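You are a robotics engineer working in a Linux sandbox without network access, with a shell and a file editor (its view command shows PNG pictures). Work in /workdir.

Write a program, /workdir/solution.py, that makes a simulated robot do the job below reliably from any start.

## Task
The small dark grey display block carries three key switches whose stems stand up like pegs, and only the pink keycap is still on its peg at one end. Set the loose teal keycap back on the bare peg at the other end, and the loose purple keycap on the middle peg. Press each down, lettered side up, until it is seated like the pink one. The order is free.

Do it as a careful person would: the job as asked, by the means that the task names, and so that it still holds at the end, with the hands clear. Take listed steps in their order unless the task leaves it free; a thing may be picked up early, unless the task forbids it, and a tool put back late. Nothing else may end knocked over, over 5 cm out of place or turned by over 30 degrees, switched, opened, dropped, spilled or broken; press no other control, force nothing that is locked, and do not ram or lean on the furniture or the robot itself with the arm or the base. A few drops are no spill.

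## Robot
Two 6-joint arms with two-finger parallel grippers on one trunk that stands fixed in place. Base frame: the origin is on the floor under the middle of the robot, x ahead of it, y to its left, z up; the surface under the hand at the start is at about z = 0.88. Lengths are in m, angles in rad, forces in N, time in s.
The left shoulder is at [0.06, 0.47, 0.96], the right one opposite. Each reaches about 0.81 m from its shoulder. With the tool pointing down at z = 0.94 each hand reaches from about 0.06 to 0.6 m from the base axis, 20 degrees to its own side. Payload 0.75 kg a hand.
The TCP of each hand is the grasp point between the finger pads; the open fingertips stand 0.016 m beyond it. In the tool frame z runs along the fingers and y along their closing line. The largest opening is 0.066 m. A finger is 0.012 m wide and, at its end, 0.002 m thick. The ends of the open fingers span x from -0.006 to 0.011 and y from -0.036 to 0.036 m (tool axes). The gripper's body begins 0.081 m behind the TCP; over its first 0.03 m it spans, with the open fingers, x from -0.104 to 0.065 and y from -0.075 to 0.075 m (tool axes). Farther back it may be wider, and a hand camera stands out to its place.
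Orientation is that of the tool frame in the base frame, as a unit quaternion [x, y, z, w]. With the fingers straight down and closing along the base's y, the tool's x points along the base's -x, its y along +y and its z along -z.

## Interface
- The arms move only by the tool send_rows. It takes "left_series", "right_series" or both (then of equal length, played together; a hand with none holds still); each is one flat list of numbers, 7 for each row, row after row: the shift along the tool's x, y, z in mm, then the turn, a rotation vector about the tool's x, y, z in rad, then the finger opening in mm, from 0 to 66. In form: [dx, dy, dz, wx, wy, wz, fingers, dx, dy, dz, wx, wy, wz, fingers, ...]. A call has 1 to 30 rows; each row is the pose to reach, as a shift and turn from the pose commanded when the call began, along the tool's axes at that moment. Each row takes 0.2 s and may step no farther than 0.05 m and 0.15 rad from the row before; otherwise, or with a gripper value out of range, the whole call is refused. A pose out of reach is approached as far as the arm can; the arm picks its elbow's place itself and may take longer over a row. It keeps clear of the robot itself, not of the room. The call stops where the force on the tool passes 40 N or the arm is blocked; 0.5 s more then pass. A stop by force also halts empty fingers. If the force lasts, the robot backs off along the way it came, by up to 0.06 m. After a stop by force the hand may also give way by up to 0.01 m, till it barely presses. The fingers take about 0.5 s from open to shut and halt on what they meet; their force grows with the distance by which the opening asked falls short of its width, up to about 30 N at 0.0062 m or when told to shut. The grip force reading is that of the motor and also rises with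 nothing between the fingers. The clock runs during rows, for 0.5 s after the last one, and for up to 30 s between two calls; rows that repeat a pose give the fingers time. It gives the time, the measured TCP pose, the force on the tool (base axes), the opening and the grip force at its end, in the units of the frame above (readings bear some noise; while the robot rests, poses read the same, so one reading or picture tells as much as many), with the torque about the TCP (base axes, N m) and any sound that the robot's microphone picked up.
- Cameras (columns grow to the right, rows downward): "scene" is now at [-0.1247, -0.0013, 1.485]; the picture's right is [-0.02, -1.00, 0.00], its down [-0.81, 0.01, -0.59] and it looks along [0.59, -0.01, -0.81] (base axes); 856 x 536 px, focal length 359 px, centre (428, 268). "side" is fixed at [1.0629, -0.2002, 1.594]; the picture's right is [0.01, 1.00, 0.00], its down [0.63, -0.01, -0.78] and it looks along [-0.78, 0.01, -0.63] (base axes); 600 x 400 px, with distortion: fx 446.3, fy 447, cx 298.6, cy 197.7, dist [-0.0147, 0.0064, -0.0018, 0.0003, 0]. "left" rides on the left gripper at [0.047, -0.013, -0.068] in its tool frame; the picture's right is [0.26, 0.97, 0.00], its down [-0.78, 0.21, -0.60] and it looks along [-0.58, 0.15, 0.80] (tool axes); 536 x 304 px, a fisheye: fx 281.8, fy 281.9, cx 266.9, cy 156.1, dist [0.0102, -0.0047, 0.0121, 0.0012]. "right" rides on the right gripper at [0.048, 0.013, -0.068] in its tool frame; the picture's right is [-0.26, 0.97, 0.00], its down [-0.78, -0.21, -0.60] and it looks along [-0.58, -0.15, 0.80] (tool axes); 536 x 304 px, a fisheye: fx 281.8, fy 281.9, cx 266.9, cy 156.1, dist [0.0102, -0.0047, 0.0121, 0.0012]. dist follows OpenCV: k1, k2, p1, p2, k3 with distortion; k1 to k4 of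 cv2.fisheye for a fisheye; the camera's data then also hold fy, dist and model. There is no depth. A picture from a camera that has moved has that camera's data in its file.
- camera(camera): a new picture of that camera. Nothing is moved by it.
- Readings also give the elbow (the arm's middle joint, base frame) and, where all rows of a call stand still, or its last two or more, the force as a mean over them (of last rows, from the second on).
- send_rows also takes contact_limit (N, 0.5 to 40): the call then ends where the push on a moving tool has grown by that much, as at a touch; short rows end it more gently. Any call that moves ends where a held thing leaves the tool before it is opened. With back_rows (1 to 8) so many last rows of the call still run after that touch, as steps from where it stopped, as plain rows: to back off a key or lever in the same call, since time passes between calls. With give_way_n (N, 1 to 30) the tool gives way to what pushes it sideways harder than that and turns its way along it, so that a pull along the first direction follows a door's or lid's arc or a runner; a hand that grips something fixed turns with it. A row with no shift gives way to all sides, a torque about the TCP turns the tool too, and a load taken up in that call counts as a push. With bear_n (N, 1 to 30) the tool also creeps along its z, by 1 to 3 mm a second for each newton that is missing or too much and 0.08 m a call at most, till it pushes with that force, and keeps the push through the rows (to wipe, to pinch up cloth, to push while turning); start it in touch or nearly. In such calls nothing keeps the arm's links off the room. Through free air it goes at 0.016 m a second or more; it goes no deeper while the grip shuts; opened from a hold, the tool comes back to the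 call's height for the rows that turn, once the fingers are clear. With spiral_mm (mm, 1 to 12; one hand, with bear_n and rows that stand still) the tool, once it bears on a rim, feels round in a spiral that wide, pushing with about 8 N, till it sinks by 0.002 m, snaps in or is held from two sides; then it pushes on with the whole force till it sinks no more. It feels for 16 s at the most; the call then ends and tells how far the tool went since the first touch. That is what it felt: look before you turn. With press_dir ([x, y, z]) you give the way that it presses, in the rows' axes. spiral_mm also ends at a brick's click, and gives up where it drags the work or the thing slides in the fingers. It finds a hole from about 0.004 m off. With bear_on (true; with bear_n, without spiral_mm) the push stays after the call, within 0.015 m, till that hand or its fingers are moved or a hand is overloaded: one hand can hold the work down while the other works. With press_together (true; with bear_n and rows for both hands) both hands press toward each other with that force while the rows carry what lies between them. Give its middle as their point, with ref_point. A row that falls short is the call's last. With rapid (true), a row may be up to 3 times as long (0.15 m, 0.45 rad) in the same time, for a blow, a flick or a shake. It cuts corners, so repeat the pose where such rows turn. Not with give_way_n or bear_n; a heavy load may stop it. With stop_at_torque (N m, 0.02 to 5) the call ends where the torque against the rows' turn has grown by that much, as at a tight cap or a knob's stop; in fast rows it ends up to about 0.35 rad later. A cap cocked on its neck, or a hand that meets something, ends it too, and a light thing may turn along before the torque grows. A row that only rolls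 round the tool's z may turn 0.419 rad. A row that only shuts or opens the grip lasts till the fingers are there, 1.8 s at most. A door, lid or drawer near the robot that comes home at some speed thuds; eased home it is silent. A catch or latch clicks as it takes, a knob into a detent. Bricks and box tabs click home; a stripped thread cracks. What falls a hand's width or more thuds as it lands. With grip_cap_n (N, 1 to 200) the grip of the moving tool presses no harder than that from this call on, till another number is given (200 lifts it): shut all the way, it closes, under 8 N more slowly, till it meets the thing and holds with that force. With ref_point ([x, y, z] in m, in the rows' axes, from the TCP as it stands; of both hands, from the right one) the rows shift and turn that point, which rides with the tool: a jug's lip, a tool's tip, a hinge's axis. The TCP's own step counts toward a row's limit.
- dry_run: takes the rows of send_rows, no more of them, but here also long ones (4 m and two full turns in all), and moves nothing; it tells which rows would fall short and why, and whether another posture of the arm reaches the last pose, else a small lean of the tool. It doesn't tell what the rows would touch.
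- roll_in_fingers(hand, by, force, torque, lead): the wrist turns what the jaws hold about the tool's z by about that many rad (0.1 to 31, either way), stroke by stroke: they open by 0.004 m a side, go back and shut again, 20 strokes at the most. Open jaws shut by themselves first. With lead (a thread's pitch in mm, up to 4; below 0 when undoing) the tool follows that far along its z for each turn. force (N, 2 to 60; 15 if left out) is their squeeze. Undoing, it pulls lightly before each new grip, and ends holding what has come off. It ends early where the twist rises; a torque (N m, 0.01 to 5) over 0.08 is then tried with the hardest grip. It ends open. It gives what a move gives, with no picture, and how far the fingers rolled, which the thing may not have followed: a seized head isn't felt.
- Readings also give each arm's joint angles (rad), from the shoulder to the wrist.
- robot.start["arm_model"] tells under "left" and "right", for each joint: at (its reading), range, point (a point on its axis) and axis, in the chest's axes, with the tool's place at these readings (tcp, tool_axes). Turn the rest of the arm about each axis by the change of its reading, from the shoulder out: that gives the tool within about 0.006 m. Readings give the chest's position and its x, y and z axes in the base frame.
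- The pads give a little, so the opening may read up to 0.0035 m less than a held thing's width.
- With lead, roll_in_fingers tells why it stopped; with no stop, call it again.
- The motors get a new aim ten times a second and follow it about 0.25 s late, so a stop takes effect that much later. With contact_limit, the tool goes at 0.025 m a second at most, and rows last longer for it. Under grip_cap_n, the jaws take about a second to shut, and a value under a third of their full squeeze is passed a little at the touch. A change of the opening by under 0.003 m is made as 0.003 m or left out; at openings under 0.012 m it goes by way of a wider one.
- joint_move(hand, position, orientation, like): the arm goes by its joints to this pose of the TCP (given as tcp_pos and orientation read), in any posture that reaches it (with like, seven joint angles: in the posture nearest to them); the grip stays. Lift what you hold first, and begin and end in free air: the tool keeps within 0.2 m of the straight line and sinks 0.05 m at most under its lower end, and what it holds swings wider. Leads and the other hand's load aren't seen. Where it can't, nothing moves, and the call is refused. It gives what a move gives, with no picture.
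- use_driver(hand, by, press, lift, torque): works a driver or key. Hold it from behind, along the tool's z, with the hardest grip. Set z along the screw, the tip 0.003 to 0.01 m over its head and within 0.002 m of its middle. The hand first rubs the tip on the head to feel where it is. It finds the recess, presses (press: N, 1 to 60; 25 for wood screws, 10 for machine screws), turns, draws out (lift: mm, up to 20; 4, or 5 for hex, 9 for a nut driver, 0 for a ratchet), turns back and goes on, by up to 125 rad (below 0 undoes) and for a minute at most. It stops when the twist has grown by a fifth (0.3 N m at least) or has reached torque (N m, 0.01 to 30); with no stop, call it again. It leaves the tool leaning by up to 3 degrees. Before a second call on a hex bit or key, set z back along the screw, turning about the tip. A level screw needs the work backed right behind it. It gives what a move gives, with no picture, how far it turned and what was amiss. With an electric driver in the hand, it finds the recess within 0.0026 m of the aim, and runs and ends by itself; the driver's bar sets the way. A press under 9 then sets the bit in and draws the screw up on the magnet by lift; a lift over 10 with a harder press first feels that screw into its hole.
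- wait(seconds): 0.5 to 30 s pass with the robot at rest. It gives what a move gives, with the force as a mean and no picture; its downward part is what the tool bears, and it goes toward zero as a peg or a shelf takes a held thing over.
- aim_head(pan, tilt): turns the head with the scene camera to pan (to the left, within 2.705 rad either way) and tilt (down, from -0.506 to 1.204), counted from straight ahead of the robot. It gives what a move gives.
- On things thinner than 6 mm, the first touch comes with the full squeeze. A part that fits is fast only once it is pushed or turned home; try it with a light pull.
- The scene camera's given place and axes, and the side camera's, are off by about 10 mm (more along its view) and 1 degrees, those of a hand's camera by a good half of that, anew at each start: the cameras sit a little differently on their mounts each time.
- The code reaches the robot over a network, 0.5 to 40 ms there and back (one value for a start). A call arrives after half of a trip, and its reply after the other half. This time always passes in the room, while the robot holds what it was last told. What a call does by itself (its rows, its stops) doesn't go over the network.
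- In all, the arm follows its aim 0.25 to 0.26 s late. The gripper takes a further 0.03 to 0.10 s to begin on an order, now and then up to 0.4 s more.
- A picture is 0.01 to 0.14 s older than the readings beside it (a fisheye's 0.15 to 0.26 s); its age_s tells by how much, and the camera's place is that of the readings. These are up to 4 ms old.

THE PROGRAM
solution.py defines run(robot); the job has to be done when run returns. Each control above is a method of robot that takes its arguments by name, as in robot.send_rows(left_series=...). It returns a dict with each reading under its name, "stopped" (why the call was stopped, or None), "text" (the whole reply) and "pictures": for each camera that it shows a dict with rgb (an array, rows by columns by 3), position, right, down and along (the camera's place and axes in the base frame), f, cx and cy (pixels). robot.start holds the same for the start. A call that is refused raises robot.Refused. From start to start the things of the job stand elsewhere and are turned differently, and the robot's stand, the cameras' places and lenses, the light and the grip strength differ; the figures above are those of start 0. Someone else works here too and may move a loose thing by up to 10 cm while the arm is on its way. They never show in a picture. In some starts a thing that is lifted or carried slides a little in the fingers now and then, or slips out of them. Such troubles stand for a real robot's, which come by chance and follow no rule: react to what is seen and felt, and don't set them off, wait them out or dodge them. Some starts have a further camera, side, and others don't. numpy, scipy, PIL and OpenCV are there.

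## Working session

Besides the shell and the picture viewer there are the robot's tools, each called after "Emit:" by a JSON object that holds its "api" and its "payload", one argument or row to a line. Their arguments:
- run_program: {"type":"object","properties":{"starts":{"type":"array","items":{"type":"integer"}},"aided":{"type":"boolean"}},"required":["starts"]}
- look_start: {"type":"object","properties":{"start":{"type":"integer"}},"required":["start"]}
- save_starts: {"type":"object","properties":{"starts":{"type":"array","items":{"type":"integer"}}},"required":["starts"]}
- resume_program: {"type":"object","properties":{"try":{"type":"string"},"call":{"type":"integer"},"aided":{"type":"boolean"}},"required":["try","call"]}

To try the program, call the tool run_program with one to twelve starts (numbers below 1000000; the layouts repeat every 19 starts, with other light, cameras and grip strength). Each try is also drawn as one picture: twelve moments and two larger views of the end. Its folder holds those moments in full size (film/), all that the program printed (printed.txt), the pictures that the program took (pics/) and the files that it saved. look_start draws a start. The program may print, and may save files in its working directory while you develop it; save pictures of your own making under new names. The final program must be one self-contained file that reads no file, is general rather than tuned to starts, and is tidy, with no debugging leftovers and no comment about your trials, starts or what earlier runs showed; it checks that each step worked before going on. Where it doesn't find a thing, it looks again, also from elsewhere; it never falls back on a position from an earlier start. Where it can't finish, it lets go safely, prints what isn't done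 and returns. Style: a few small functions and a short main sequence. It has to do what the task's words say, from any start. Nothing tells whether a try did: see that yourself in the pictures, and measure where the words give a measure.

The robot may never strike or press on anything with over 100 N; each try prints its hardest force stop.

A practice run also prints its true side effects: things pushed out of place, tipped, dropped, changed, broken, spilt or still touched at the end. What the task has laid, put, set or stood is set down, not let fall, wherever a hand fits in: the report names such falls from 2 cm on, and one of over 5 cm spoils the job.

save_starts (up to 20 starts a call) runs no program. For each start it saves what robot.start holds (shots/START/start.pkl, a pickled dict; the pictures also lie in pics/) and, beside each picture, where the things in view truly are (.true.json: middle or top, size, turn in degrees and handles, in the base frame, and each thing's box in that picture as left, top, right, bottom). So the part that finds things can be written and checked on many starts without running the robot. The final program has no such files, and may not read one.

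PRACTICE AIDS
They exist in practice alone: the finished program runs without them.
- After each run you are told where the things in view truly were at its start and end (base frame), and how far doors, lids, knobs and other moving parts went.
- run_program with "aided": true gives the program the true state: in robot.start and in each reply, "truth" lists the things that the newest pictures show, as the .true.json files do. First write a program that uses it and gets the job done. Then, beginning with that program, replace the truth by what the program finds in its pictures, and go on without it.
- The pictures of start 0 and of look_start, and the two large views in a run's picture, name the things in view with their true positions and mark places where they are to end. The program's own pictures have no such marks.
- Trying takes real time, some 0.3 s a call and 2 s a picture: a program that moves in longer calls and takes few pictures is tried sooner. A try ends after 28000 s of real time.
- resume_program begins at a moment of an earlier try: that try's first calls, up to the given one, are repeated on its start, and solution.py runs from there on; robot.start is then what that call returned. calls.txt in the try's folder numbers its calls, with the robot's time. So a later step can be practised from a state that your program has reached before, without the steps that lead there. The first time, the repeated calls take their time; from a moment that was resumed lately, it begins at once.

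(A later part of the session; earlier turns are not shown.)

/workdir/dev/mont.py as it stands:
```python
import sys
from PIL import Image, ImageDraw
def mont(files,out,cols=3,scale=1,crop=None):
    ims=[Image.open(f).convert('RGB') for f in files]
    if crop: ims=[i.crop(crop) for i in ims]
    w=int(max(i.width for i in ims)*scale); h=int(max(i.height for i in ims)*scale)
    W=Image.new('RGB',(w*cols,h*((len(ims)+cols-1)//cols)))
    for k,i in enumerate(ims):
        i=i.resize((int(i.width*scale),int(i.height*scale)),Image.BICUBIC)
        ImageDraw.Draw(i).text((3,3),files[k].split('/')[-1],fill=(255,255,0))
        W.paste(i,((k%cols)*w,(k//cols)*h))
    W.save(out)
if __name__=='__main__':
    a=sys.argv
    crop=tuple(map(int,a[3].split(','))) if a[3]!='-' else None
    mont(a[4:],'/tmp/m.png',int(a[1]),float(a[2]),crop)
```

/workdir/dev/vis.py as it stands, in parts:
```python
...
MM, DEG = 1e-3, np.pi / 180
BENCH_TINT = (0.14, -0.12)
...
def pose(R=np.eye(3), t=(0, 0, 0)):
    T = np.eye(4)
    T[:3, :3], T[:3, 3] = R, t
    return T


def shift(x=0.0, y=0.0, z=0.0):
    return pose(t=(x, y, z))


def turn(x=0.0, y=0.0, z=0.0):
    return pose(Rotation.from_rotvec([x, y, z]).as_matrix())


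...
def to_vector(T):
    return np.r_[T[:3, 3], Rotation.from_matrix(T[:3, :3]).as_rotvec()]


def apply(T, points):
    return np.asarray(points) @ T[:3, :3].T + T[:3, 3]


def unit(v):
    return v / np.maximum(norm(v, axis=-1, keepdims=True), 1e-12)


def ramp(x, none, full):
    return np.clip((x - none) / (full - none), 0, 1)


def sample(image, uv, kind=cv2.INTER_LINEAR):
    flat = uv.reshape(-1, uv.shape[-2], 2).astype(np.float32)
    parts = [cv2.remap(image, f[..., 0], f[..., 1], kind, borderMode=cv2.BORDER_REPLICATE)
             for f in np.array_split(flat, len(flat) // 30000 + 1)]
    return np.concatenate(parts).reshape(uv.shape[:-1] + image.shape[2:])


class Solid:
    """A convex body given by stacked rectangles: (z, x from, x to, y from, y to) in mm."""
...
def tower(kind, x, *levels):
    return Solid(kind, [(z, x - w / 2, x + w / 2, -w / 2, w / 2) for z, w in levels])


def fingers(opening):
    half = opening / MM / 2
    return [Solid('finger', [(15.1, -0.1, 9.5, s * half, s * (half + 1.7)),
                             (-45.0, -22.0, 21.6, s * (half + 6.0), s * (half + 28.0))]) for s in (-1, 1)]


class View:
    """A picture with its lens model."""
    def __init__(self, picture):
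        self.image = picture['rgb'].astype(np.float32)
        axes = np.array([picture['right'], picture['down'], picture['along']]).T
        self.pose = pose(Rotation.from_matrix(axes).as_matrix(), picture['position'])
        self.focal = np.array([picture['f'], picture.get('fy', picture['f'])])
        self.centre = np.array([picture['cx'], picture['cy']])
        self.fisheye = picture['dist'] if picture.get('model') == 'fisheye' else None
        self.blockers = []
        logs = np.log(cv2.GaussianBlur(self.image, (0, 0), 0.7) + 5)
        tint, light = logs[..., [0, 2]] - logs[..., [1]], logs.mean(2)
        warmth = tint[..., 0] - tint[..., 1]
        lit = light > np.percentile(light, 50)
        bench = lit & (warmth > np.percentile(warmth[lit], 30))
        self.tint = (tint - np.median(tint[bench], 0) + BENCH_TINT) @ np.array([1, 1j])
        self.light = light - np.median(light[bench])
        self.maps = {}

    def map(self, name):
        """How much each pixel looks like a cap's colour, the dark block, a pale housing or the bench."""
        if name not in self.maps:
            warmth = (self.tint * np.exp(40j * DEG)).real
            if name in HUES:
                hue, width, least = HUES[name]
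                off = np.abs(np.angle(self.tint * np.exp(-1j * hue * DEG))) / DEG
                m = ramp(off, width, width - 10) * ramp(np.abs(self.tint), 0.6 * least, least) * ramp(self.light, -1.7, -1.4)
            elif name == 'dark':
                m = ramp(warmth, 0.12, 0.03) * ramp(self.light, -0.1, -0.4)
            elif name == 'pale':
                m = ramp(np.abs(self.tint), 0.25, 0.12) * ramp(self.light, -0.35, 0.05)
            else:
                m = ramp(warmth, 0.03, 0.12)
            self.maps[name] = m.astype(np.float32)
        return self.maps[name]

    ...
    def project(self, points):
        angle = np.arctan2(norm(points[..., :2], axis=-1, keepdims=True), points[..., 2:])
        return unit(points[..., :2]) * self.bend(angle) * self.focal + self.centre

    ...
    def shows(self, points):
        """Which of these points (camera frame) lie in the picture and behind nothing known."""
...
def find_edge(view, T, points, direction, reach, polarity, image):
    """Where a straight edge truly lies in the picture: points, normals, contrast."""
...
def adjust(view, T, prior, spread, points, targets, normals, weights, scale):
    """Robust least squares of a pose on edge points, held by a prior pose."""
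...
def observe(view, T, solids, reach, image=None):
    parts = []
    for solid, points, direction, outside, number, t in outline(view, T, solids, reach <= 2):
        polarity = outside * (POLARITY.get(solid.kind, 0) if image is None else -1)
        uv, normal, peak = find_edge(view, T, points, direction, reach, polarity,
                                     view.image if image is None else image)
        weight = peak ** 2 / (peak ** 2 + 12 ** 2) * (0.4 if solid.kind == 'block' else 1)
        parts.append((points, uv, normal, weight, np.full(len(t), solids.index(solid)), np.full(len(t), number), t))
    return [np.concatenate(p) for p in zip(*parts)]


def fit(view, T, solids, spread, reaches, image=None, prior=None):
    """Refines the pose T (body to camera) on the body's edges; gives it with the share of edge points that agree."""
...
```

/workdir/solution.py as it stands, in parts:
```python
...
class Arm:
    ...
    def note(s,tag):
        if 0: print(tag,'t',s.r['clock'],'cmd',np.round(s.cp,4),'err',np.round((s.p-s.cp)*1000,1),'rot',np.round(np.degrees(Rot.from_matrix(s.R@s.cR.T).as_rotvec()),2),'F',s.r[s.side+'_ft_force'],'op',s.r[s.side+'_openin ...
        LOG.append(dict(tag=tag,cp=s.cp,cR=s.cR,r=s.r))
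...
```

View /tmp/m.png

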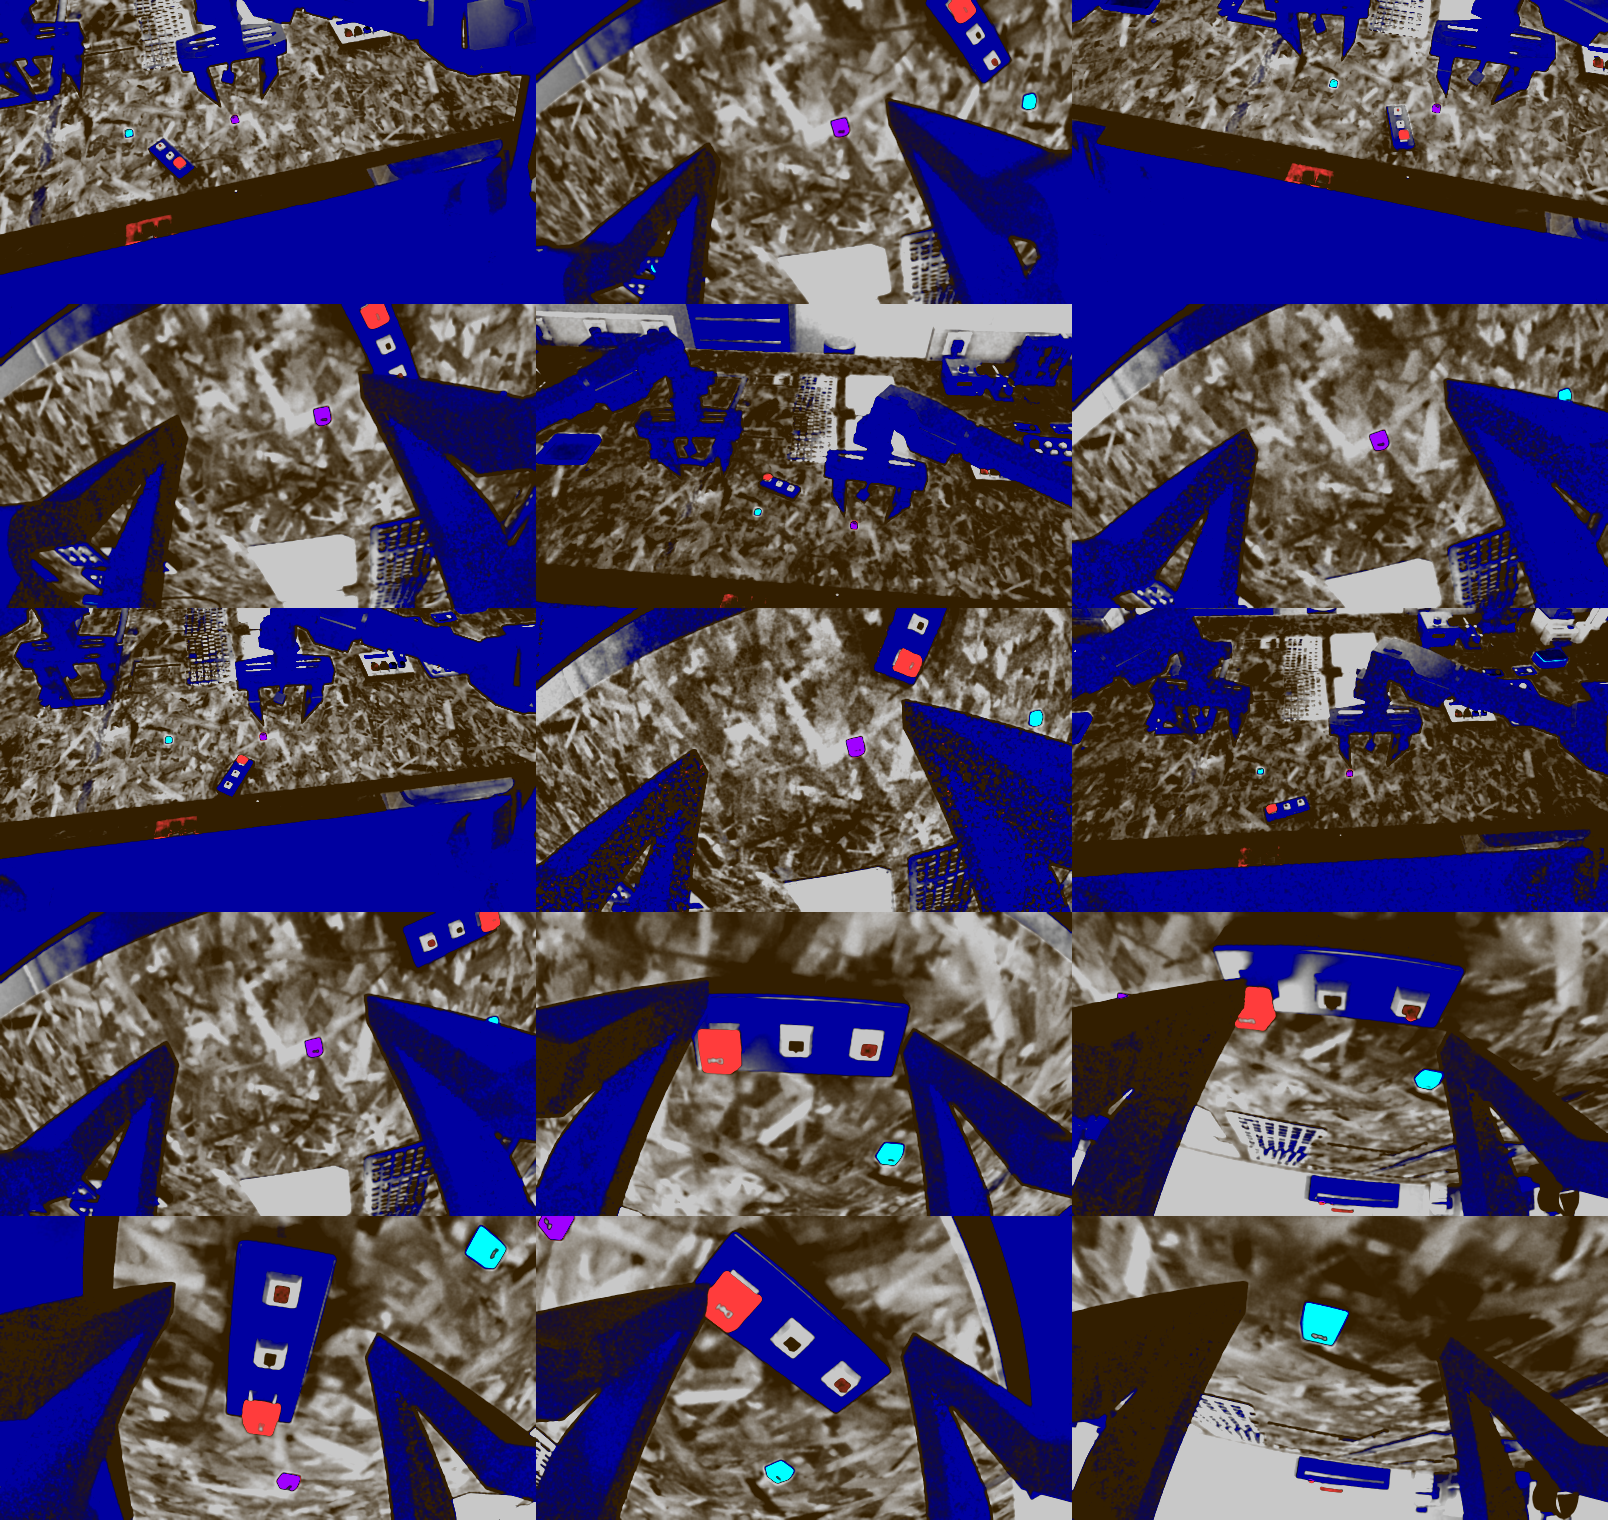

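```bash
cd /workdir; python3 - <<'E'
s=open('dev/vis.py').read()
s=s.replace("""        self.tint = (tint - np.median(tint[bench], 0) + BENCH_TINT) @ np.array([1, 1j])
""","""        cast = np.median(tint[bench], 0) - BENCH_TINT
        self.tint = (tint - cast) @ np.array([1, 1j])
        self.warmth = (self.image[..., [0, 2]] @ (np.exp(-cast) * [1, -1])).astype(np.float32)
""")
s=s.replace("""            elif name == 'dark':
                m = ramp(warmth, 0.12, 0.03) * ramp(self.light, -0.1, -0.4)
            elif name == 'pale':
                m = ramp(np.abs(self.tint), 0.25, 0.12) * ramp(self.light, -0.35, 0.05)
""","""            elif name == 'grey':
                m = ramp(warmth, 0.10, 0.02) * ramp(np.abs(self.tint), 0.35, 0.25)
            elif name == 'pale':
                m = ramp(np.abs(self.tint), 0.2, 0.1) * ramp(self.light, -0.35, 0.05)
""")
s=s.replace("""        uv, normal, peak = find_edge(view, T, points, direction, reach, polarity,
                                     view.image if image is None else image)
""","""        source = image if image is not None else view.warmth if solid.kind == 'block' else view.image
        uv, normal, peak = find_edge(view, T, points, direction, reach, polarity, source)
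""")
s=s.replace("(0.4 if solid.kind == 'block' else 1)","(0.5 if solid.kind == 'block' else 1)")
open('dev/vis.py','w').write(s)
E
cat > dev/find.py <<'E'
from vis import *  # dev

BENCH = 0.88
PEGS = {'teal': -32, 'purple': 0, 'pink': 32}
SEAT_HEIGHT, CAP_HEIGHT = 26.9, 8.85
CAP = tower('cap', 0, (0, 17.65), (CAP_HEIGHT, 12.7))
TIPS = np.array([4.7, 0, 15.1]) * MM


def seat(colour):
    return shift(PEGS[colour] * MM, 0, SEAT_HEIGHT * MM)


def block_solids(capped):
    solids = [Solid('block', [(0, -49.6, 49.6, -19.6, 19.6), (15.4, -49.6, 49.6, -19.6, 19.6)])]
    for colour, x in PEGS.items():
        solids.append(tower('housing', x, (16.85, 14.9), (22.5, 10.7)))
        solids.append(tower('cap', x, (SEAT_HEIGHT, 17.65), (SEAT_HEIGHT + CAP_HEIGHT, 12.7)) if colour in capped
                      else tower('stem', x, (22.5, 6), (26.2, 4)))
    return solids


def finger_edges(opening):
    """Lines along the outline of both fingertips (tool frame): points, direction, side that is outside."""
    lines = []
    for s in (-1, 1):
        y = s * opening / MM / 2
        for start, step, outside in (((9.5, y, 15.2), (-9.6, 0, -0.3), s), ((-0.1, y - s * 0.1, 14.9), (-8, s * 2.2, -22), s),
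                                     ((9.5, y + s * 1.7, 15.2), (4.4, s * 9.6, -22), -s)):
            lines.append((MM * (start + np.linspace(0.12, 0.88, 14)[:, None] * step), unit(np.array(step)), outside))
    return lines


def find_fingers(view, T, opening):
    """The true pose of the tool in its camera's frame, from the outline of the open fingers."""
    lines = finger_edges(opening)
    points = np.vstack([p for p, _, _ in lines])
    outward = np.vstack([s * unit(view.project(apply(T, p + MM * d)) - view.project(apply(T, p)))[:, ::-1] * [-1, 1]
                         for p, d, s in lines])
    steps = np.arange(-21, 21.1, 1.5) * MM
    moves = np.stack(np.meshgrid(steps, steps, steps), -1).reshape(-1, 3)
    uv, light = view.project(apply(T, points[::2]) + moves[:, None]), cv2.GaussianBlur(view.light, (0, 0), 1.5)
    contrast = sample(light, uv + 3 * outward[::2]) - sample(light, uv - 3 * outward[::2])
    prior = T = shift(*moves[np.argmax(contrast.clip(-0.6, 0.6).mean(1))]) @ T
    for reach in (5, 3, 2, 2):
        found = [find_edge(view, T, p, d, reach, s, view.image) for p, d, s in lines]
        uv, normals, peak = [np.concatenate(part) for part in zip(*found)]
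        T, errors, _ = adjust(view, T, prior, np.r_[[5 * MM] * 3, [0.3 * DEG] * 3], points, uv, normals,
                              1.0 * (peak > 15), reach / 4)
    return T, np.mean((np.abs(errors) < 0.8) & (peak > 15))


def blobs(view, colour, height):
    """Cap-sized patches of a colour: their rays' points at that height (base frame), areas over the expected, masks."""
    count, labels, stats, centres = cv2.connectedComponentsWithStats((view.map(colour) > 0.5).astype(np.uint8))
    found = []
    for k in range(1, count):
        ray = view.pose[:3, :3] @ view.ray(centres[k])
        if ray[2] < -0.2 and stats[k, 4] > 8:
            distance = (height - view.pose[2, 3]) / ray[2]
            size = stats[k, 4] / (view.focal[0] * 17 * MM / distance) ** 2
            point = view.pose[:3, 3] + distance * ray
            if 0.15 < size < 2.2 and 0.15 < point[0] < 0.68 and abs(point[1]) < 0.42:
                found.append((point, size, labels == k))
    return sorted(found, key=lambda blob: abs(np.log(blob[1])))


def block_marks(capped):
    """Points on and about the block, by what they should look like."""
    top = [(x, y, 15.4) for x in range(-46, 47, 4) for y in (-16, -12, 12, 16)]
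    top += [(x, y, 15.4) for x in (-46, -16, 16, 46) for y in range(-8, 9, 4)]
    around = [(x, y, 12) for x in range(-48, 49, 6) for y in (-25, 25)] + [(x, y, 12) for x in (-55, 55) for y in range(-18, 19, 6)]
    marks = [('grey', 2, top), ('bench', 1, around)]
    for colour, x in PEGS.items():
        ring = [(x + a, b) for a in (-4.5, 0, 4.5) for b in (-4.5, 0, 4.5) if a or b]
        marks.append((colour, 1, [(*p, 35.7) for p in ring]) if colour in capped else ('pale', 0.5, [(*p, 22.5) for p in ring]))
    return [(name, weight, MM * np.array(points)) for name, weight, points in marks]


def best_block(view, poses, capped):
    """Of these poses (base frame) the one at which the picture looks most like the block, and how much so."""
    poses, solids = inv(view.pose) @ np.array(poses), block_solids(capped)[1:]
    middle, score, total = poses[len(poses) // 2], 0, 0
    for name, weight, points in block_marks(capped):
        cloud = np.einsum('nij,kj->nki', poses[:, :3, :3], points) + poses[:, None, :3, 3]
        seen = view.shows(cloud.reshape(-1, 3)).reshape(cloud.shape[:2])
        score += weight * np.where(seen, sample(view.map(name), view.project(cloud)), 0.45).mean(1)
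        total += weight
    return view.pose @ poses[np.argmax(score)], score.max() / total


def spot_block(view, capped):
    """The block's rough pose from its pink cap, wherever it is in the picture."""
    options = [best_block(view, [shift(*point) @ turn(z=yaw) @ shift(0, 0, -4.5 * MM) @ inv(seat('pink'))
                                 for yaw in np.arange(0, 360, 3) * DEG], capped)
               for point, _, _ in blobs(view, 'pink', BENCH + 31.4 * MM)[:8]]
    return max(options, key=lambda option: option[1], default=(None, 0))


def track_block(view, guess, capped, wide):
    """The block's fine pose near a guess, and the share of its edges that agree."""
    for step in ((6, 2) if wide else (1,)):
        moves = np.arange(-3, 4) * step
        guess, _ = best_block(view, [guess @ shift(x * MM, y * MM, z * MM) @ turn(z=a * DEG) for x in moves for y in moves
                                     for z in moves[1::2] for a in moves[1::2]], capped)
    T, agree = fit(view, inv(view.pose) @ guess, block_solids(capped), np.r_[[10 * MM] * 3, [4 * DEG] * 3], (6, 4, 3, 2, 1.5))
    return view.pose @ T, agree


def patch(view, colour, mask):
    """A blob as a smooth filled picture."""
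    filled = np.zeros(mask.shape, np.uint8)
    cv2.fillConvexPoly(filled, cv2.convexHull(cv2.findNonZero(mask.astype(np.uint8))), 100)
    return cv2.GaussianBlur(filled.astype(np.float32), (0, 0), 1.2)


def fit_loose_cap(view, colour, level):
    """Pose of a cap that lies on the bench (turned as 'level' is, but for its yaw), and how well its edges agree."""
    options = []
    for point, _, mask in blobs(view, colour, level[2, 3] + 4 * MM)[:2]:
        image = patch(view, colour, mask)
        for yaw in (0, 22, 45, -22):
            T = inv(view.pose) @ pose(level[:3, :3], point) @ turn(z=yaw * DEG) @ shift(z=-4 * MM)
            T, _ = fit(view, T, [CAP], np.r_[[15 * MM] * 3, 1 * DEG, 1 * DEG, 20 * DEG], (6, 3), image)
            T, agree = fit(view, T, [CAP], np.r_[[10 * MM] * 3, 2 * DEG, 2 * DEG, 10 * DEG], (2.5, 2, 1.5))
            options.append((view.pose @ T, agree))
    return max(options, key=lambda option: option[1], default=(None, 0))
E
cat > dev/arm.py <<'E'
from find import *  # dev

JOINTS = [0, 1, 3, 4, 5, 6]
PLAY = np.array([3, 15, 6, 3, 5, 4]) * 1e-3
SIDE = np.array([1, 1, 1, 1, -1, 1])


def upright(yaw):
    """Fingers down; at yaw 0 the camera is on the side of the trunk."""
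    return turn(z=yaw) @ turn(y=np.pi)


def heading(T):
    return np.arctan2(T[1, 0], T[0, 0])


class Arm:
    """One arm with its camera. Poses are those of the tool, as the motors read them."""

    def __init__(self, robot, side):
        self.robot, self.side, self.grip = robot, side, 66
        model, start = robot.start['arm_model'][side], robot.start
        chest = pose(np.array(start['chest axes']).T, start['chest position'])
        self.zero = np.array(model['at'])[JOINTS]
        self.limits = np.array(model['range'])[JOINTS].T
        self.points = apply(chest, model['point'])[JOINTS]
        self.axes = unit(np.array(model['axis'])[JOINTS] @ chest[:3, :3].T)
        self.home = chest @ pose(Rotation.from_matrix(np.array(model['tool_axes']).T).as_matrix(), model['tcp'])
        self.read(start)
        self.aim, self.bias = self.tool, PLAY * SIDE - [0, 0.011, 0, 0, 0, 0]
        self.given_mount = self.mount = inv(self.tool) @ View(start['pictures'][side]).pose

    def read(self, reply):
        self.reply = reply
        self.tool = pose(Rotation.from_quat(reply[self.side + '_orientation']).as_matrix(), reply[self.side + '_tcp_pos'])
        self.joints = self.solve(self.tool, np.array(reply[self.side + '_joint angles'])[JOINTS])
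        self.opening = reply[self.side + '_opening']

    def forward(self, joints):
        """The tool's pose at these joint angles, and its Jacobian."""
        T, axes, points = np.eye(4), [], []
        for R, axis, point in zip(Rotation.from_rotvec(self.axes * (joints - self.zero)[:, None]).as_matrix(), self.axes, self.points):
            axes.append(T[:3, :3] @ axis)
            points.append(apply(T, point))
            T = T @ pose(R, point - R @ point)
        T = T @ self.home
        return T, np.hstack([np.cross(axes, T[:3, 3] - np.array(points)), axes]).T

    def solve(self, goal, joints=None):
        """The joint angles that come nearest to this pose."""
        if joints is None:
            out = goal[:3, 3] - self.points[1]
            swing = np.arctan2(out[1], out[0])
            roll = (heading(goal) - swing) % (2 * np.pi) - np.pi
            joints = np.array([swing * self.axes[0, 2], 0.6, 1.0, 0, 1.5, roll * np.sign(self.axes[5, 2])])
        for _ in range(40):
            T, J = self.forward(joints)
            error = np.r_[goal[:3, 3] - T[:3, 3], Rotation.from_matrix(goal[:3, :3] @ T[:3, :3].T).as_rotvec()]
            if np.abs(error).max() < 1e-6:
                break
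            step = np.linalg.solve(J.T @ J + 1e-5 * np.eye(6), J.T @ error)
            joints = joints + step * min(1, 0.3 / np.abs(step).max())
        return joints

    def send(self, poses, **options):
        """Commands these poses, one row each."""
        for k in range(0, len(poses), 30):
            rows = [[*v[:3] / MM, *v[3:], self.grip] for v in (to_vector(inv(self.aim) @ T) for T in poses[k:k + 30])]
            self.read(self.robot.send_rows(**{self.side + '_series': np.ravel(rows).tolist()}, **options))
            self.aim = poses[k:k + 30][-1]
            note('send', self, options=options)  # dev
            if self.reply['stopped']:
                self.aim = self.tool
                return False
        return True

    def path(self, start, end, step=25 * MM):
        """Poses between two sets of joint angles: the tool goes straight and turns as the joints do."""
        a, b = self.forward(start)[0], self.forward(end)[0]
        count = int(max(norm(b[:3, 3] - a[:3, 3]) / step, np.abs(end - start).sum() / 0.14)) + 1
        return [pose(self.forward(start + t * (end - start))[0][:3, :3], a[:3, 3] + t * (b[:3, 3] - a[:3, 3]))
                for t in np.arange(1, count + 1) / count]

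    def commanded(self):
        return self.solve(self.aim, self.joints)

    def move(self, goal):
        """Goes straight to a pose, within some millimetres."""
        joints = self.solve(goal)
        lead = self.bias - PLAY * SIDE + PLAY * np.clip((joints - self.joints) / 0.01, -1, 1)
        return self.send(self.path(self.commanded(), joints + lead))

    def settle(self, goal, within=0.4 * MM, tries=5):
        """Comes to a pose with each joint from the same side, and again with the miss allowed for, till it is there."""
        joints = self.solve(goal)
        for _ in range(tries):
            aim = joints + self.bias
            back, there, rest = aim - SIDE * (2 * PLAY + 0.012), aim, aim - SIDE * PLAY
            rows = self.path(self.commanded(), back) + [self.forward(q)[0] for q in (back, (back + there) / 2, there, there, rest)]
            if not self.send(rows):
                return False
            self.bias = self.bias + 0.7 * (joints - self.joints)
            miss = self.tool[:3, 3] - goal[:3, 3]
            note('settle', self, miss=miss / MM, turn=to_vector(inv(goal) @ self.tool)[3:] / DEG, bias=self.bias * 1000)  # dev
            if norm(miss[:2]) < within and abs(miss[2]) < within + 1.2 * MM:
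                break
        return True

    def set_grip(self, opening, **options):
        self.grip = opening
        self.send([self.aim] * 3, **options)

    def look(self):
        view = View(self.robot.camera(camera=self.side)['pictures'][self.side])
        self.tool = view.pose @ inv(self.given_mount)
        view.pose = self.tool @ self.mount
        view.blockers = [(inv(self.mount), finger) for finger in fingers(self.opening)]
        note('look', self, view=view)  # dev
        return view

    def calibrate(self):
        """Finds where the camera truly sits on the hand."""
        T, agree = find_fingers(self.look(), inv(self.given_mount), self.opening)
        note('calibrate', self, agree=agree, off=(inv(T) - self.given_mount)[:3, 3] / MM)  # dev
        if agree > 0.7:
            self.mount = inv(T)
        return agree > 0.7
E
cat > dev/devlog.py <<'E'
import pickle as _pickle, time as _time
_LOG = []
def note(tag, arm=None, **k):
    e = dict(tag=tag, **k)
    if arm is not None:
        e.update(side=arm.side, tool=arm.tool.copy(), aim=arm.aim.copy(), mount=arm.mount.copy(), opening=arm.opening, joints=arm.joints.copy(),
                 reply={a: b for a, b in arm.reply.items() if a not in ('pictures', 'truth')})
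    if 'view' in e:
        v = e['view']
        e['view'] = dict(rgb=v.image.astype('uint8'), pose=v.pose.copy(), focal=v.focal, centre=v.centre, fisheye=v.fisheye)
    _LOG.append(e)
    show = {a: (np.round(b, 2).tolist() if isinstance(b, (np.ndarray, float)) else b) for a, b in k.items() if a not in ('view', 'truth') and not (isinstance(b, np.ndarray) and b.shape == (4, 4))}
    line = '%d %s' % (len(_LOG) - 1, tag)
    if tag == 'send':
        r, s = arm.reply, arm.side
        line += ' %s t%.1f p%s lag%s F%s op%.1f g%s %s' % (s[0], r['clock'], np.round(arm.tool[:3, 3] * 1000, 1).tolist(), np.round((arm.tool - arm.aim)[:3, 3] * 1000, 1).tolist(), r[s + '_ft_force'], arm.opening * 1000, r[s + '_gripper_force'], r['stopped'] or '')
        extra = {a: b for a, b in r.items() if not a.startswith(('left', 'right', 'chest', 'head')) and a not in ('pictures', 'truth', 'text', 'clock', 'stopped')}
        show = {**show['options'], **extra}
    with open('log.txt', 'a') as f: f.write(line + ' ' + (str(show).replace("'", '') if show else '') + '\n')
def _save():
    _pickle.dump(_LOG, open('log.pkl', 'wb'))
_run = run
def run(robot):
    try:
        _run(robot)
    finally:
        _save()
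E
cat > dev/build.py <<'E'
import sys
dev = sys.argv[1] == 'dev'
out = []
for f in sys.argv[2:]:
    for l in open('/workdir/dev/' + f + '.py'):
        if l.rstrip().endswith('# dev') and (not dev or l.startswith('from ')): continue
        out.append(l)
    out.append('\n')
if dev: out.append(open('/workdir/dev/devlog.py').read())
open('/workdir/solution.py', 'w').write(''.join(out))
E
cat > dev/x1.py <<'E'
def truth(reply):
    T=reply['truth']
    b=[t for t in T if t['name']=='keycap display block'][0]
    caps=sorted([t for t in T if t['name']=='keycap' and t['centre'][2]<0.89],key=lambda t:t['centre'][1])
    P=lambda t:shift(*t['centre'][:2],BENCH)@turn(z=t['yaw']*DEG)
    return P(b),{'teal':P(caps[-1]),'purple':P(caps[0])}
def square(T,yaw):
    return T@turn(z=np.round(((yaw-heading(T)))/(np.pi/2))*np.pi/2)
def lower(arm,dz):
    J=arm.forward(arm.joints)[1]; q=arm.commanded()
    e=np.zeros(6); e[1]=1
    goal=q+e*(arm.joints[1]+arm.bias[1]-q[1]+dz/-J[2,1])
    arm.send(arm.path(q,goal,4*MM)+[arm.forward(goal)[0]])
def run(robot):
    block,caps=truth(robot.start)
    left,right=Arm(robot,'left'),Arm(robot,'right')
    right.move(shift(.33,-.33,1.05)@upright(0))
    arm=left; arm.calibrate()
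    cap=square(caps['teal'],0); GR=turn(y=np.pi)@shift(*-TIPS)
    arm.move(cap@shift(z=.06)@GR); arm.set_grip(32)
    for h in (.025,.012,.012):
        v=arm.look(); T,agree=fit_loose_cap(v,'teal',cap); cap=square(T,0); note('cap',arm,T=cap,agree=agree,v=to_vector(cap)[:3]/MM,r=to_vector(cap)[3:]/DEG)
        arm.settle(cap@shift(z=h)@GR,1*MM)
    arm.settle(cap@shift(z=.004)@GR,1*MM)
    arm.look()
    lower(arm,.008); 
    v=arm.look(); T,agree=fit_loose_cap(v,'teal',cap); cap=square(T,0); held=inv(arm.tool)@cap
    note('cap',arm,T=cap,agree=agree,v=to_vector(GR@held)[:3]/MM,r=to_vector(GR@held)[3:]/DEG)
    arm.set_grip(0); arm.look()
    arm.move(shift(z=.045)@arm.tool); arm.look()
    for yaw in (0,-90):
        s=square(block@seat('teal'),yaw*DEG)
        arm.move(s@shift(z=.025)@inv(held)); arm.look()
        arm.settle(s@shift(z=.014)@inv(held),1*MM); arm.look()
    arm.settle(s@shift(z=.008)@inv(held),1*MM); arm.look()
E
python3 dev/build.py dev vis find arm x1
```

```text
(no output)
```

Emit:
{"api": "run_program", "payload": {
  "starts": [1],
  "aided": true
}}

```text
start 1: the program ran to its end; ended at 34 s after 30 calls; force stops 0; side effects: cap holder/cap is still touched; picture: runs/007_start1/film.png
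truly, at the start (base frame, m): keycap display block middle [0.319, 0.061, 0.893], turned -79.0 degrees; keycap middle [0.325, 0.03, 0.911], turned -79.0 degrees; keycap middle [0.38, -0.07, 0.884], turned -90.0 degrees; keycap middle [0.4, 0.15, 0.884], turned -90.0 degrees; divider strip middle [0.65, 0.193, 0.881], turned -91.0 degrees; red test key middle [0.55, -0.386, 0.915], slid to -0.0 (shut 0.0, open 0.004)
truly, at the end (base frame, m): keycap display block middle [0.319, 0.061, 0.893], turned -79.0 degrees; keycap middle [0.31, 0.09, 0.922], turned -169.0 degrees; keycap middle [0.325, 0.03, 0.911], turned -79.0 degrees; keycap middle [0.38, -0.07, 0.884], turned -90.0 degrees; red test key middle [0.55, -0.386, 0.915], slid to -0.0 (shut 0.0, open 0.004); yellow test key middle [0.55, -0.41, 0.915], slid to -0.0 (shut 0.0, open 0.004); green test key middle [0.55, -0.434, 0.915], slid to -0.0 (shut 0.0, open 0.004); blue test key middle [0.55, -0.458, 0.915], slid to -0.0 (shut 0.0, open 0.004); key tester middle [0.58, -0.43, 0.894], turned -90.0 degrees; key tester switch middle [0.598, -0.474, 0.908], turned to 9.0 degrees (shut 9.0, open -9.0); red-stem key switch middle [0.584, -0.562, 0.892], turned -91.0 degrees; number-pad switch plate middle [0.7, 0.044, 0.881], turned -89.0 degrees; divider strip middle [0.65, 0.193, 0.881], turned -91.0 degrees; switch tray middle [0.565, -0.6, 0.889], turned -88.0 degrees; blue-stem key switch middle [0.546, -0.64, 0.892], turned -71.0 degrees; blue-stem key switch middle [0.585, -0.637, 0.892], turned -69.0 degrees
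truly, parts that move: red test key slides from 0 (shut) to 4 (open) mm: -0 at the start, -0 to -0 on the way, -0 at the end; blue test key slides from 0 (shut) to 4 (open) mm: -0 at the start, -0 to -0 on the way, -0 at the end; yellow test key slides from 0 (shut) to 4 (open) mm: -0 at the start, -0 to -0 on the way, -0 at the end; green test key slides from 0 (shut) to 4 (open) mm: -0 at the start, -0 to -0 on the way, -0 at the end; key tester switch turns from 9 (shut) to -9 (open) degrees: 9 at the start, 9 to 9 on the way, 9 at the end
```

```bash
cd /workdir; d=$(ls -d runs/* | tail -1); cut -c1-200 $d/log.txt; python3 dev/mont.py 3 1 - $(ls $d/pics/*left.png | tail -n +3)
```

```text
0 send r t4.6 p[329.0, -330.5, 1053.6] lag[1.0, 1.5, -2.5] F[11.9, 7.6, 5.4] op65.9 g0.1  
1 look 
2 calibrate {agree: 1.0, off: [-6.05, -0.1, 5.05]}
3 send l t7.1 p[403.1, 151.3, 956.9] lag[-4.4, 2.0, 1.9] F[-14.1, 11.4, -2.6] op65.9 g0.1  
4 send l t8.4 p[404.4, 149.8, 955.7] lag[-3.1, 0.5, 0.7] F[-14.2, 11.9, -2.7] op32.0 g0.1  
5 look 
6 cap {agree: 0.95, v: [402.7, 153.03, 879.18], r: [1.73, 1.09, 0.95]}
7 send l t10.3 p[408.1, 151.2, 921.7] lag[-0.4, -0.4, -2.7] F[0.2, 0.3, 0.1] op32.0 g0.1  
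8 settle {miss: [-0.07, -0.7, 2.53], turn: [0.36, 0.06, 0.04], bias: [3.71, 6.36, 8.3, -0.74, -7.18, 6.06]}
9 send l t12.0 p[408.0, 152.2, 920.5] lag[-0.5, 0.1, -2.1] F[-7.0, 6.4, -3.1] op32.0 g0.1  
10 settle {miss: [-0.17, 0.3, 1.33], turn: [0.01, -0.06, 0.15], bias: [3.7, 8.45, 8.07, -0.35, -8.41, 7.75]}
11 look 
12 cap {agree: 0.91, v: [401.55, 152.07, 879.23], r: [2.44, 1.33, 0.72]}
13 send l t14.0 p[406.6, 150.6, 906.5] lag[-0.8, -0.3, -2.2] F[-4.2, 4.4, -1.2] op32.0 g0.2  
14 settle {miss: [-0.28, -0.38, 0.31], turn: [0.15, -0.18, -0.2], bias: [2.92, 10.52, 5.44, -0.16, -4.97, 4.45]}
15 look 
16 cap {agree: 0.95, v: [401.29, 151.38, 879.62], r: [2.39, 1.03, 0.7]}
17 send l t15.9 p[406.1, 150.7, 906.3] lag[-1.1, 0.2, -2.6] F[-4.6, 5.6, -2.6] op32.0 g0.1  
18 settle {miss: [-0.38, 0.39, -0.31], turn: [-0.25, 0.11, 0.24], bias: [2.44, 9.49, 6.3, 1.09, -7.88, 6.56]}
19 send l t17.6 p[406.4, 150.1, 898.4] lag[-1.0, -0.4, -2.7] F[-3.6, 4.6, -2.0] op32.0 g0.1  
20 settle {miss: [0.06, -0.54, -0.22], turn: [0.22, 0.12, -0.21], bias: [3.14, 8.86, 6.87, -1.94, -7.06, 5.5]}
21 look 
22 send l t19.2 p[406.6, 150.8, 894.7] lag[0.8, -1.2, 8.8] F[-8.2, 7.8, 6.2] op31.8 g0.0  
23 look 
24 cap {agree: 0.93, v: [-0.54, -0.62, -0.09], r: [0.08, -0.47, 0.26]}
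25 send l t20.8 p[406.0, 149.3, 894.7] lag[0.2, -2.7, 8.8] F[-7.6, 6.2, 5.1] op16.3 g31.9  
26 look 
27 send l t21.9 p[405.6, 150.1, 934.7] lag[-2.0, 0.7, -16.2] F[-0.8, 2.4, -8.1] op16.3 g32.0  
28 look 
29 send l t23.9 p[318.7, 94.7, 944.5] lag[1.7, 1.1, -10.2] F[11.3, -16.5, 2.2] op16.3 g32.1  
30 look 
31 send l t25.7 p[318.9, 94.8, 936.6] lag[-0.0, 0.5, -2.0] F[0.5, 0.9, -0.5] op16.3 g31.9  
32 settle {miss: [0.86, 0.76, 0.55], turn: [-0.21, -0.36, 0.07], bias: [2.65, 9.19, 7.69, 3.35, -8.71, 4.51]}
33 send l t27.4 p[317.8, 94.0, 936.2] lag[-0.5, 0.2, -2.0] F[-2.3, 2.6, -0.9] op16.3 g32.0  
34 settle {miss: [-0.24, -0.04, 0.15], turn: [0.23, -0.09, 0.08], bias: [2.34, 11.51, 4.4, 3.26, -4.73, 5.16]}
35 look 
36 send l t30.6 p[315.2, 87.6, 945.4] lag[0.7, 1.3, 1.4] F[-9.8, 14.8, -3.4] op16.3 g32.3  
37 look 
38 send l t32.4 p[315.0, 86.5, 936.5] lag[0.0, -0.5, -1.6] F[2.8, -5.4, 2.7] op16.3 g31.5  
39 settle {miss: [0.47, -0.76, 0.45], turn: [-0.14, 0.18, -0.13], bias: [1.25, 8.79, 9.81, 5.76, -8.75, 1.86]}
40 look 
41 send l t34.1 p[314.0, 86.7, 929.7] lag[-0.7, -0.8, -2.1] F[-1.7, -1.0, -0.3] op16.3 g31.5  
42 settle {miss: [-0.53, -0.56, -0.35], turn: [0.05, -0.13, -0.13], bias: [0.62, 8.97, 8.69, 4.54, -6.57, -0.02]}
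43 look 
```

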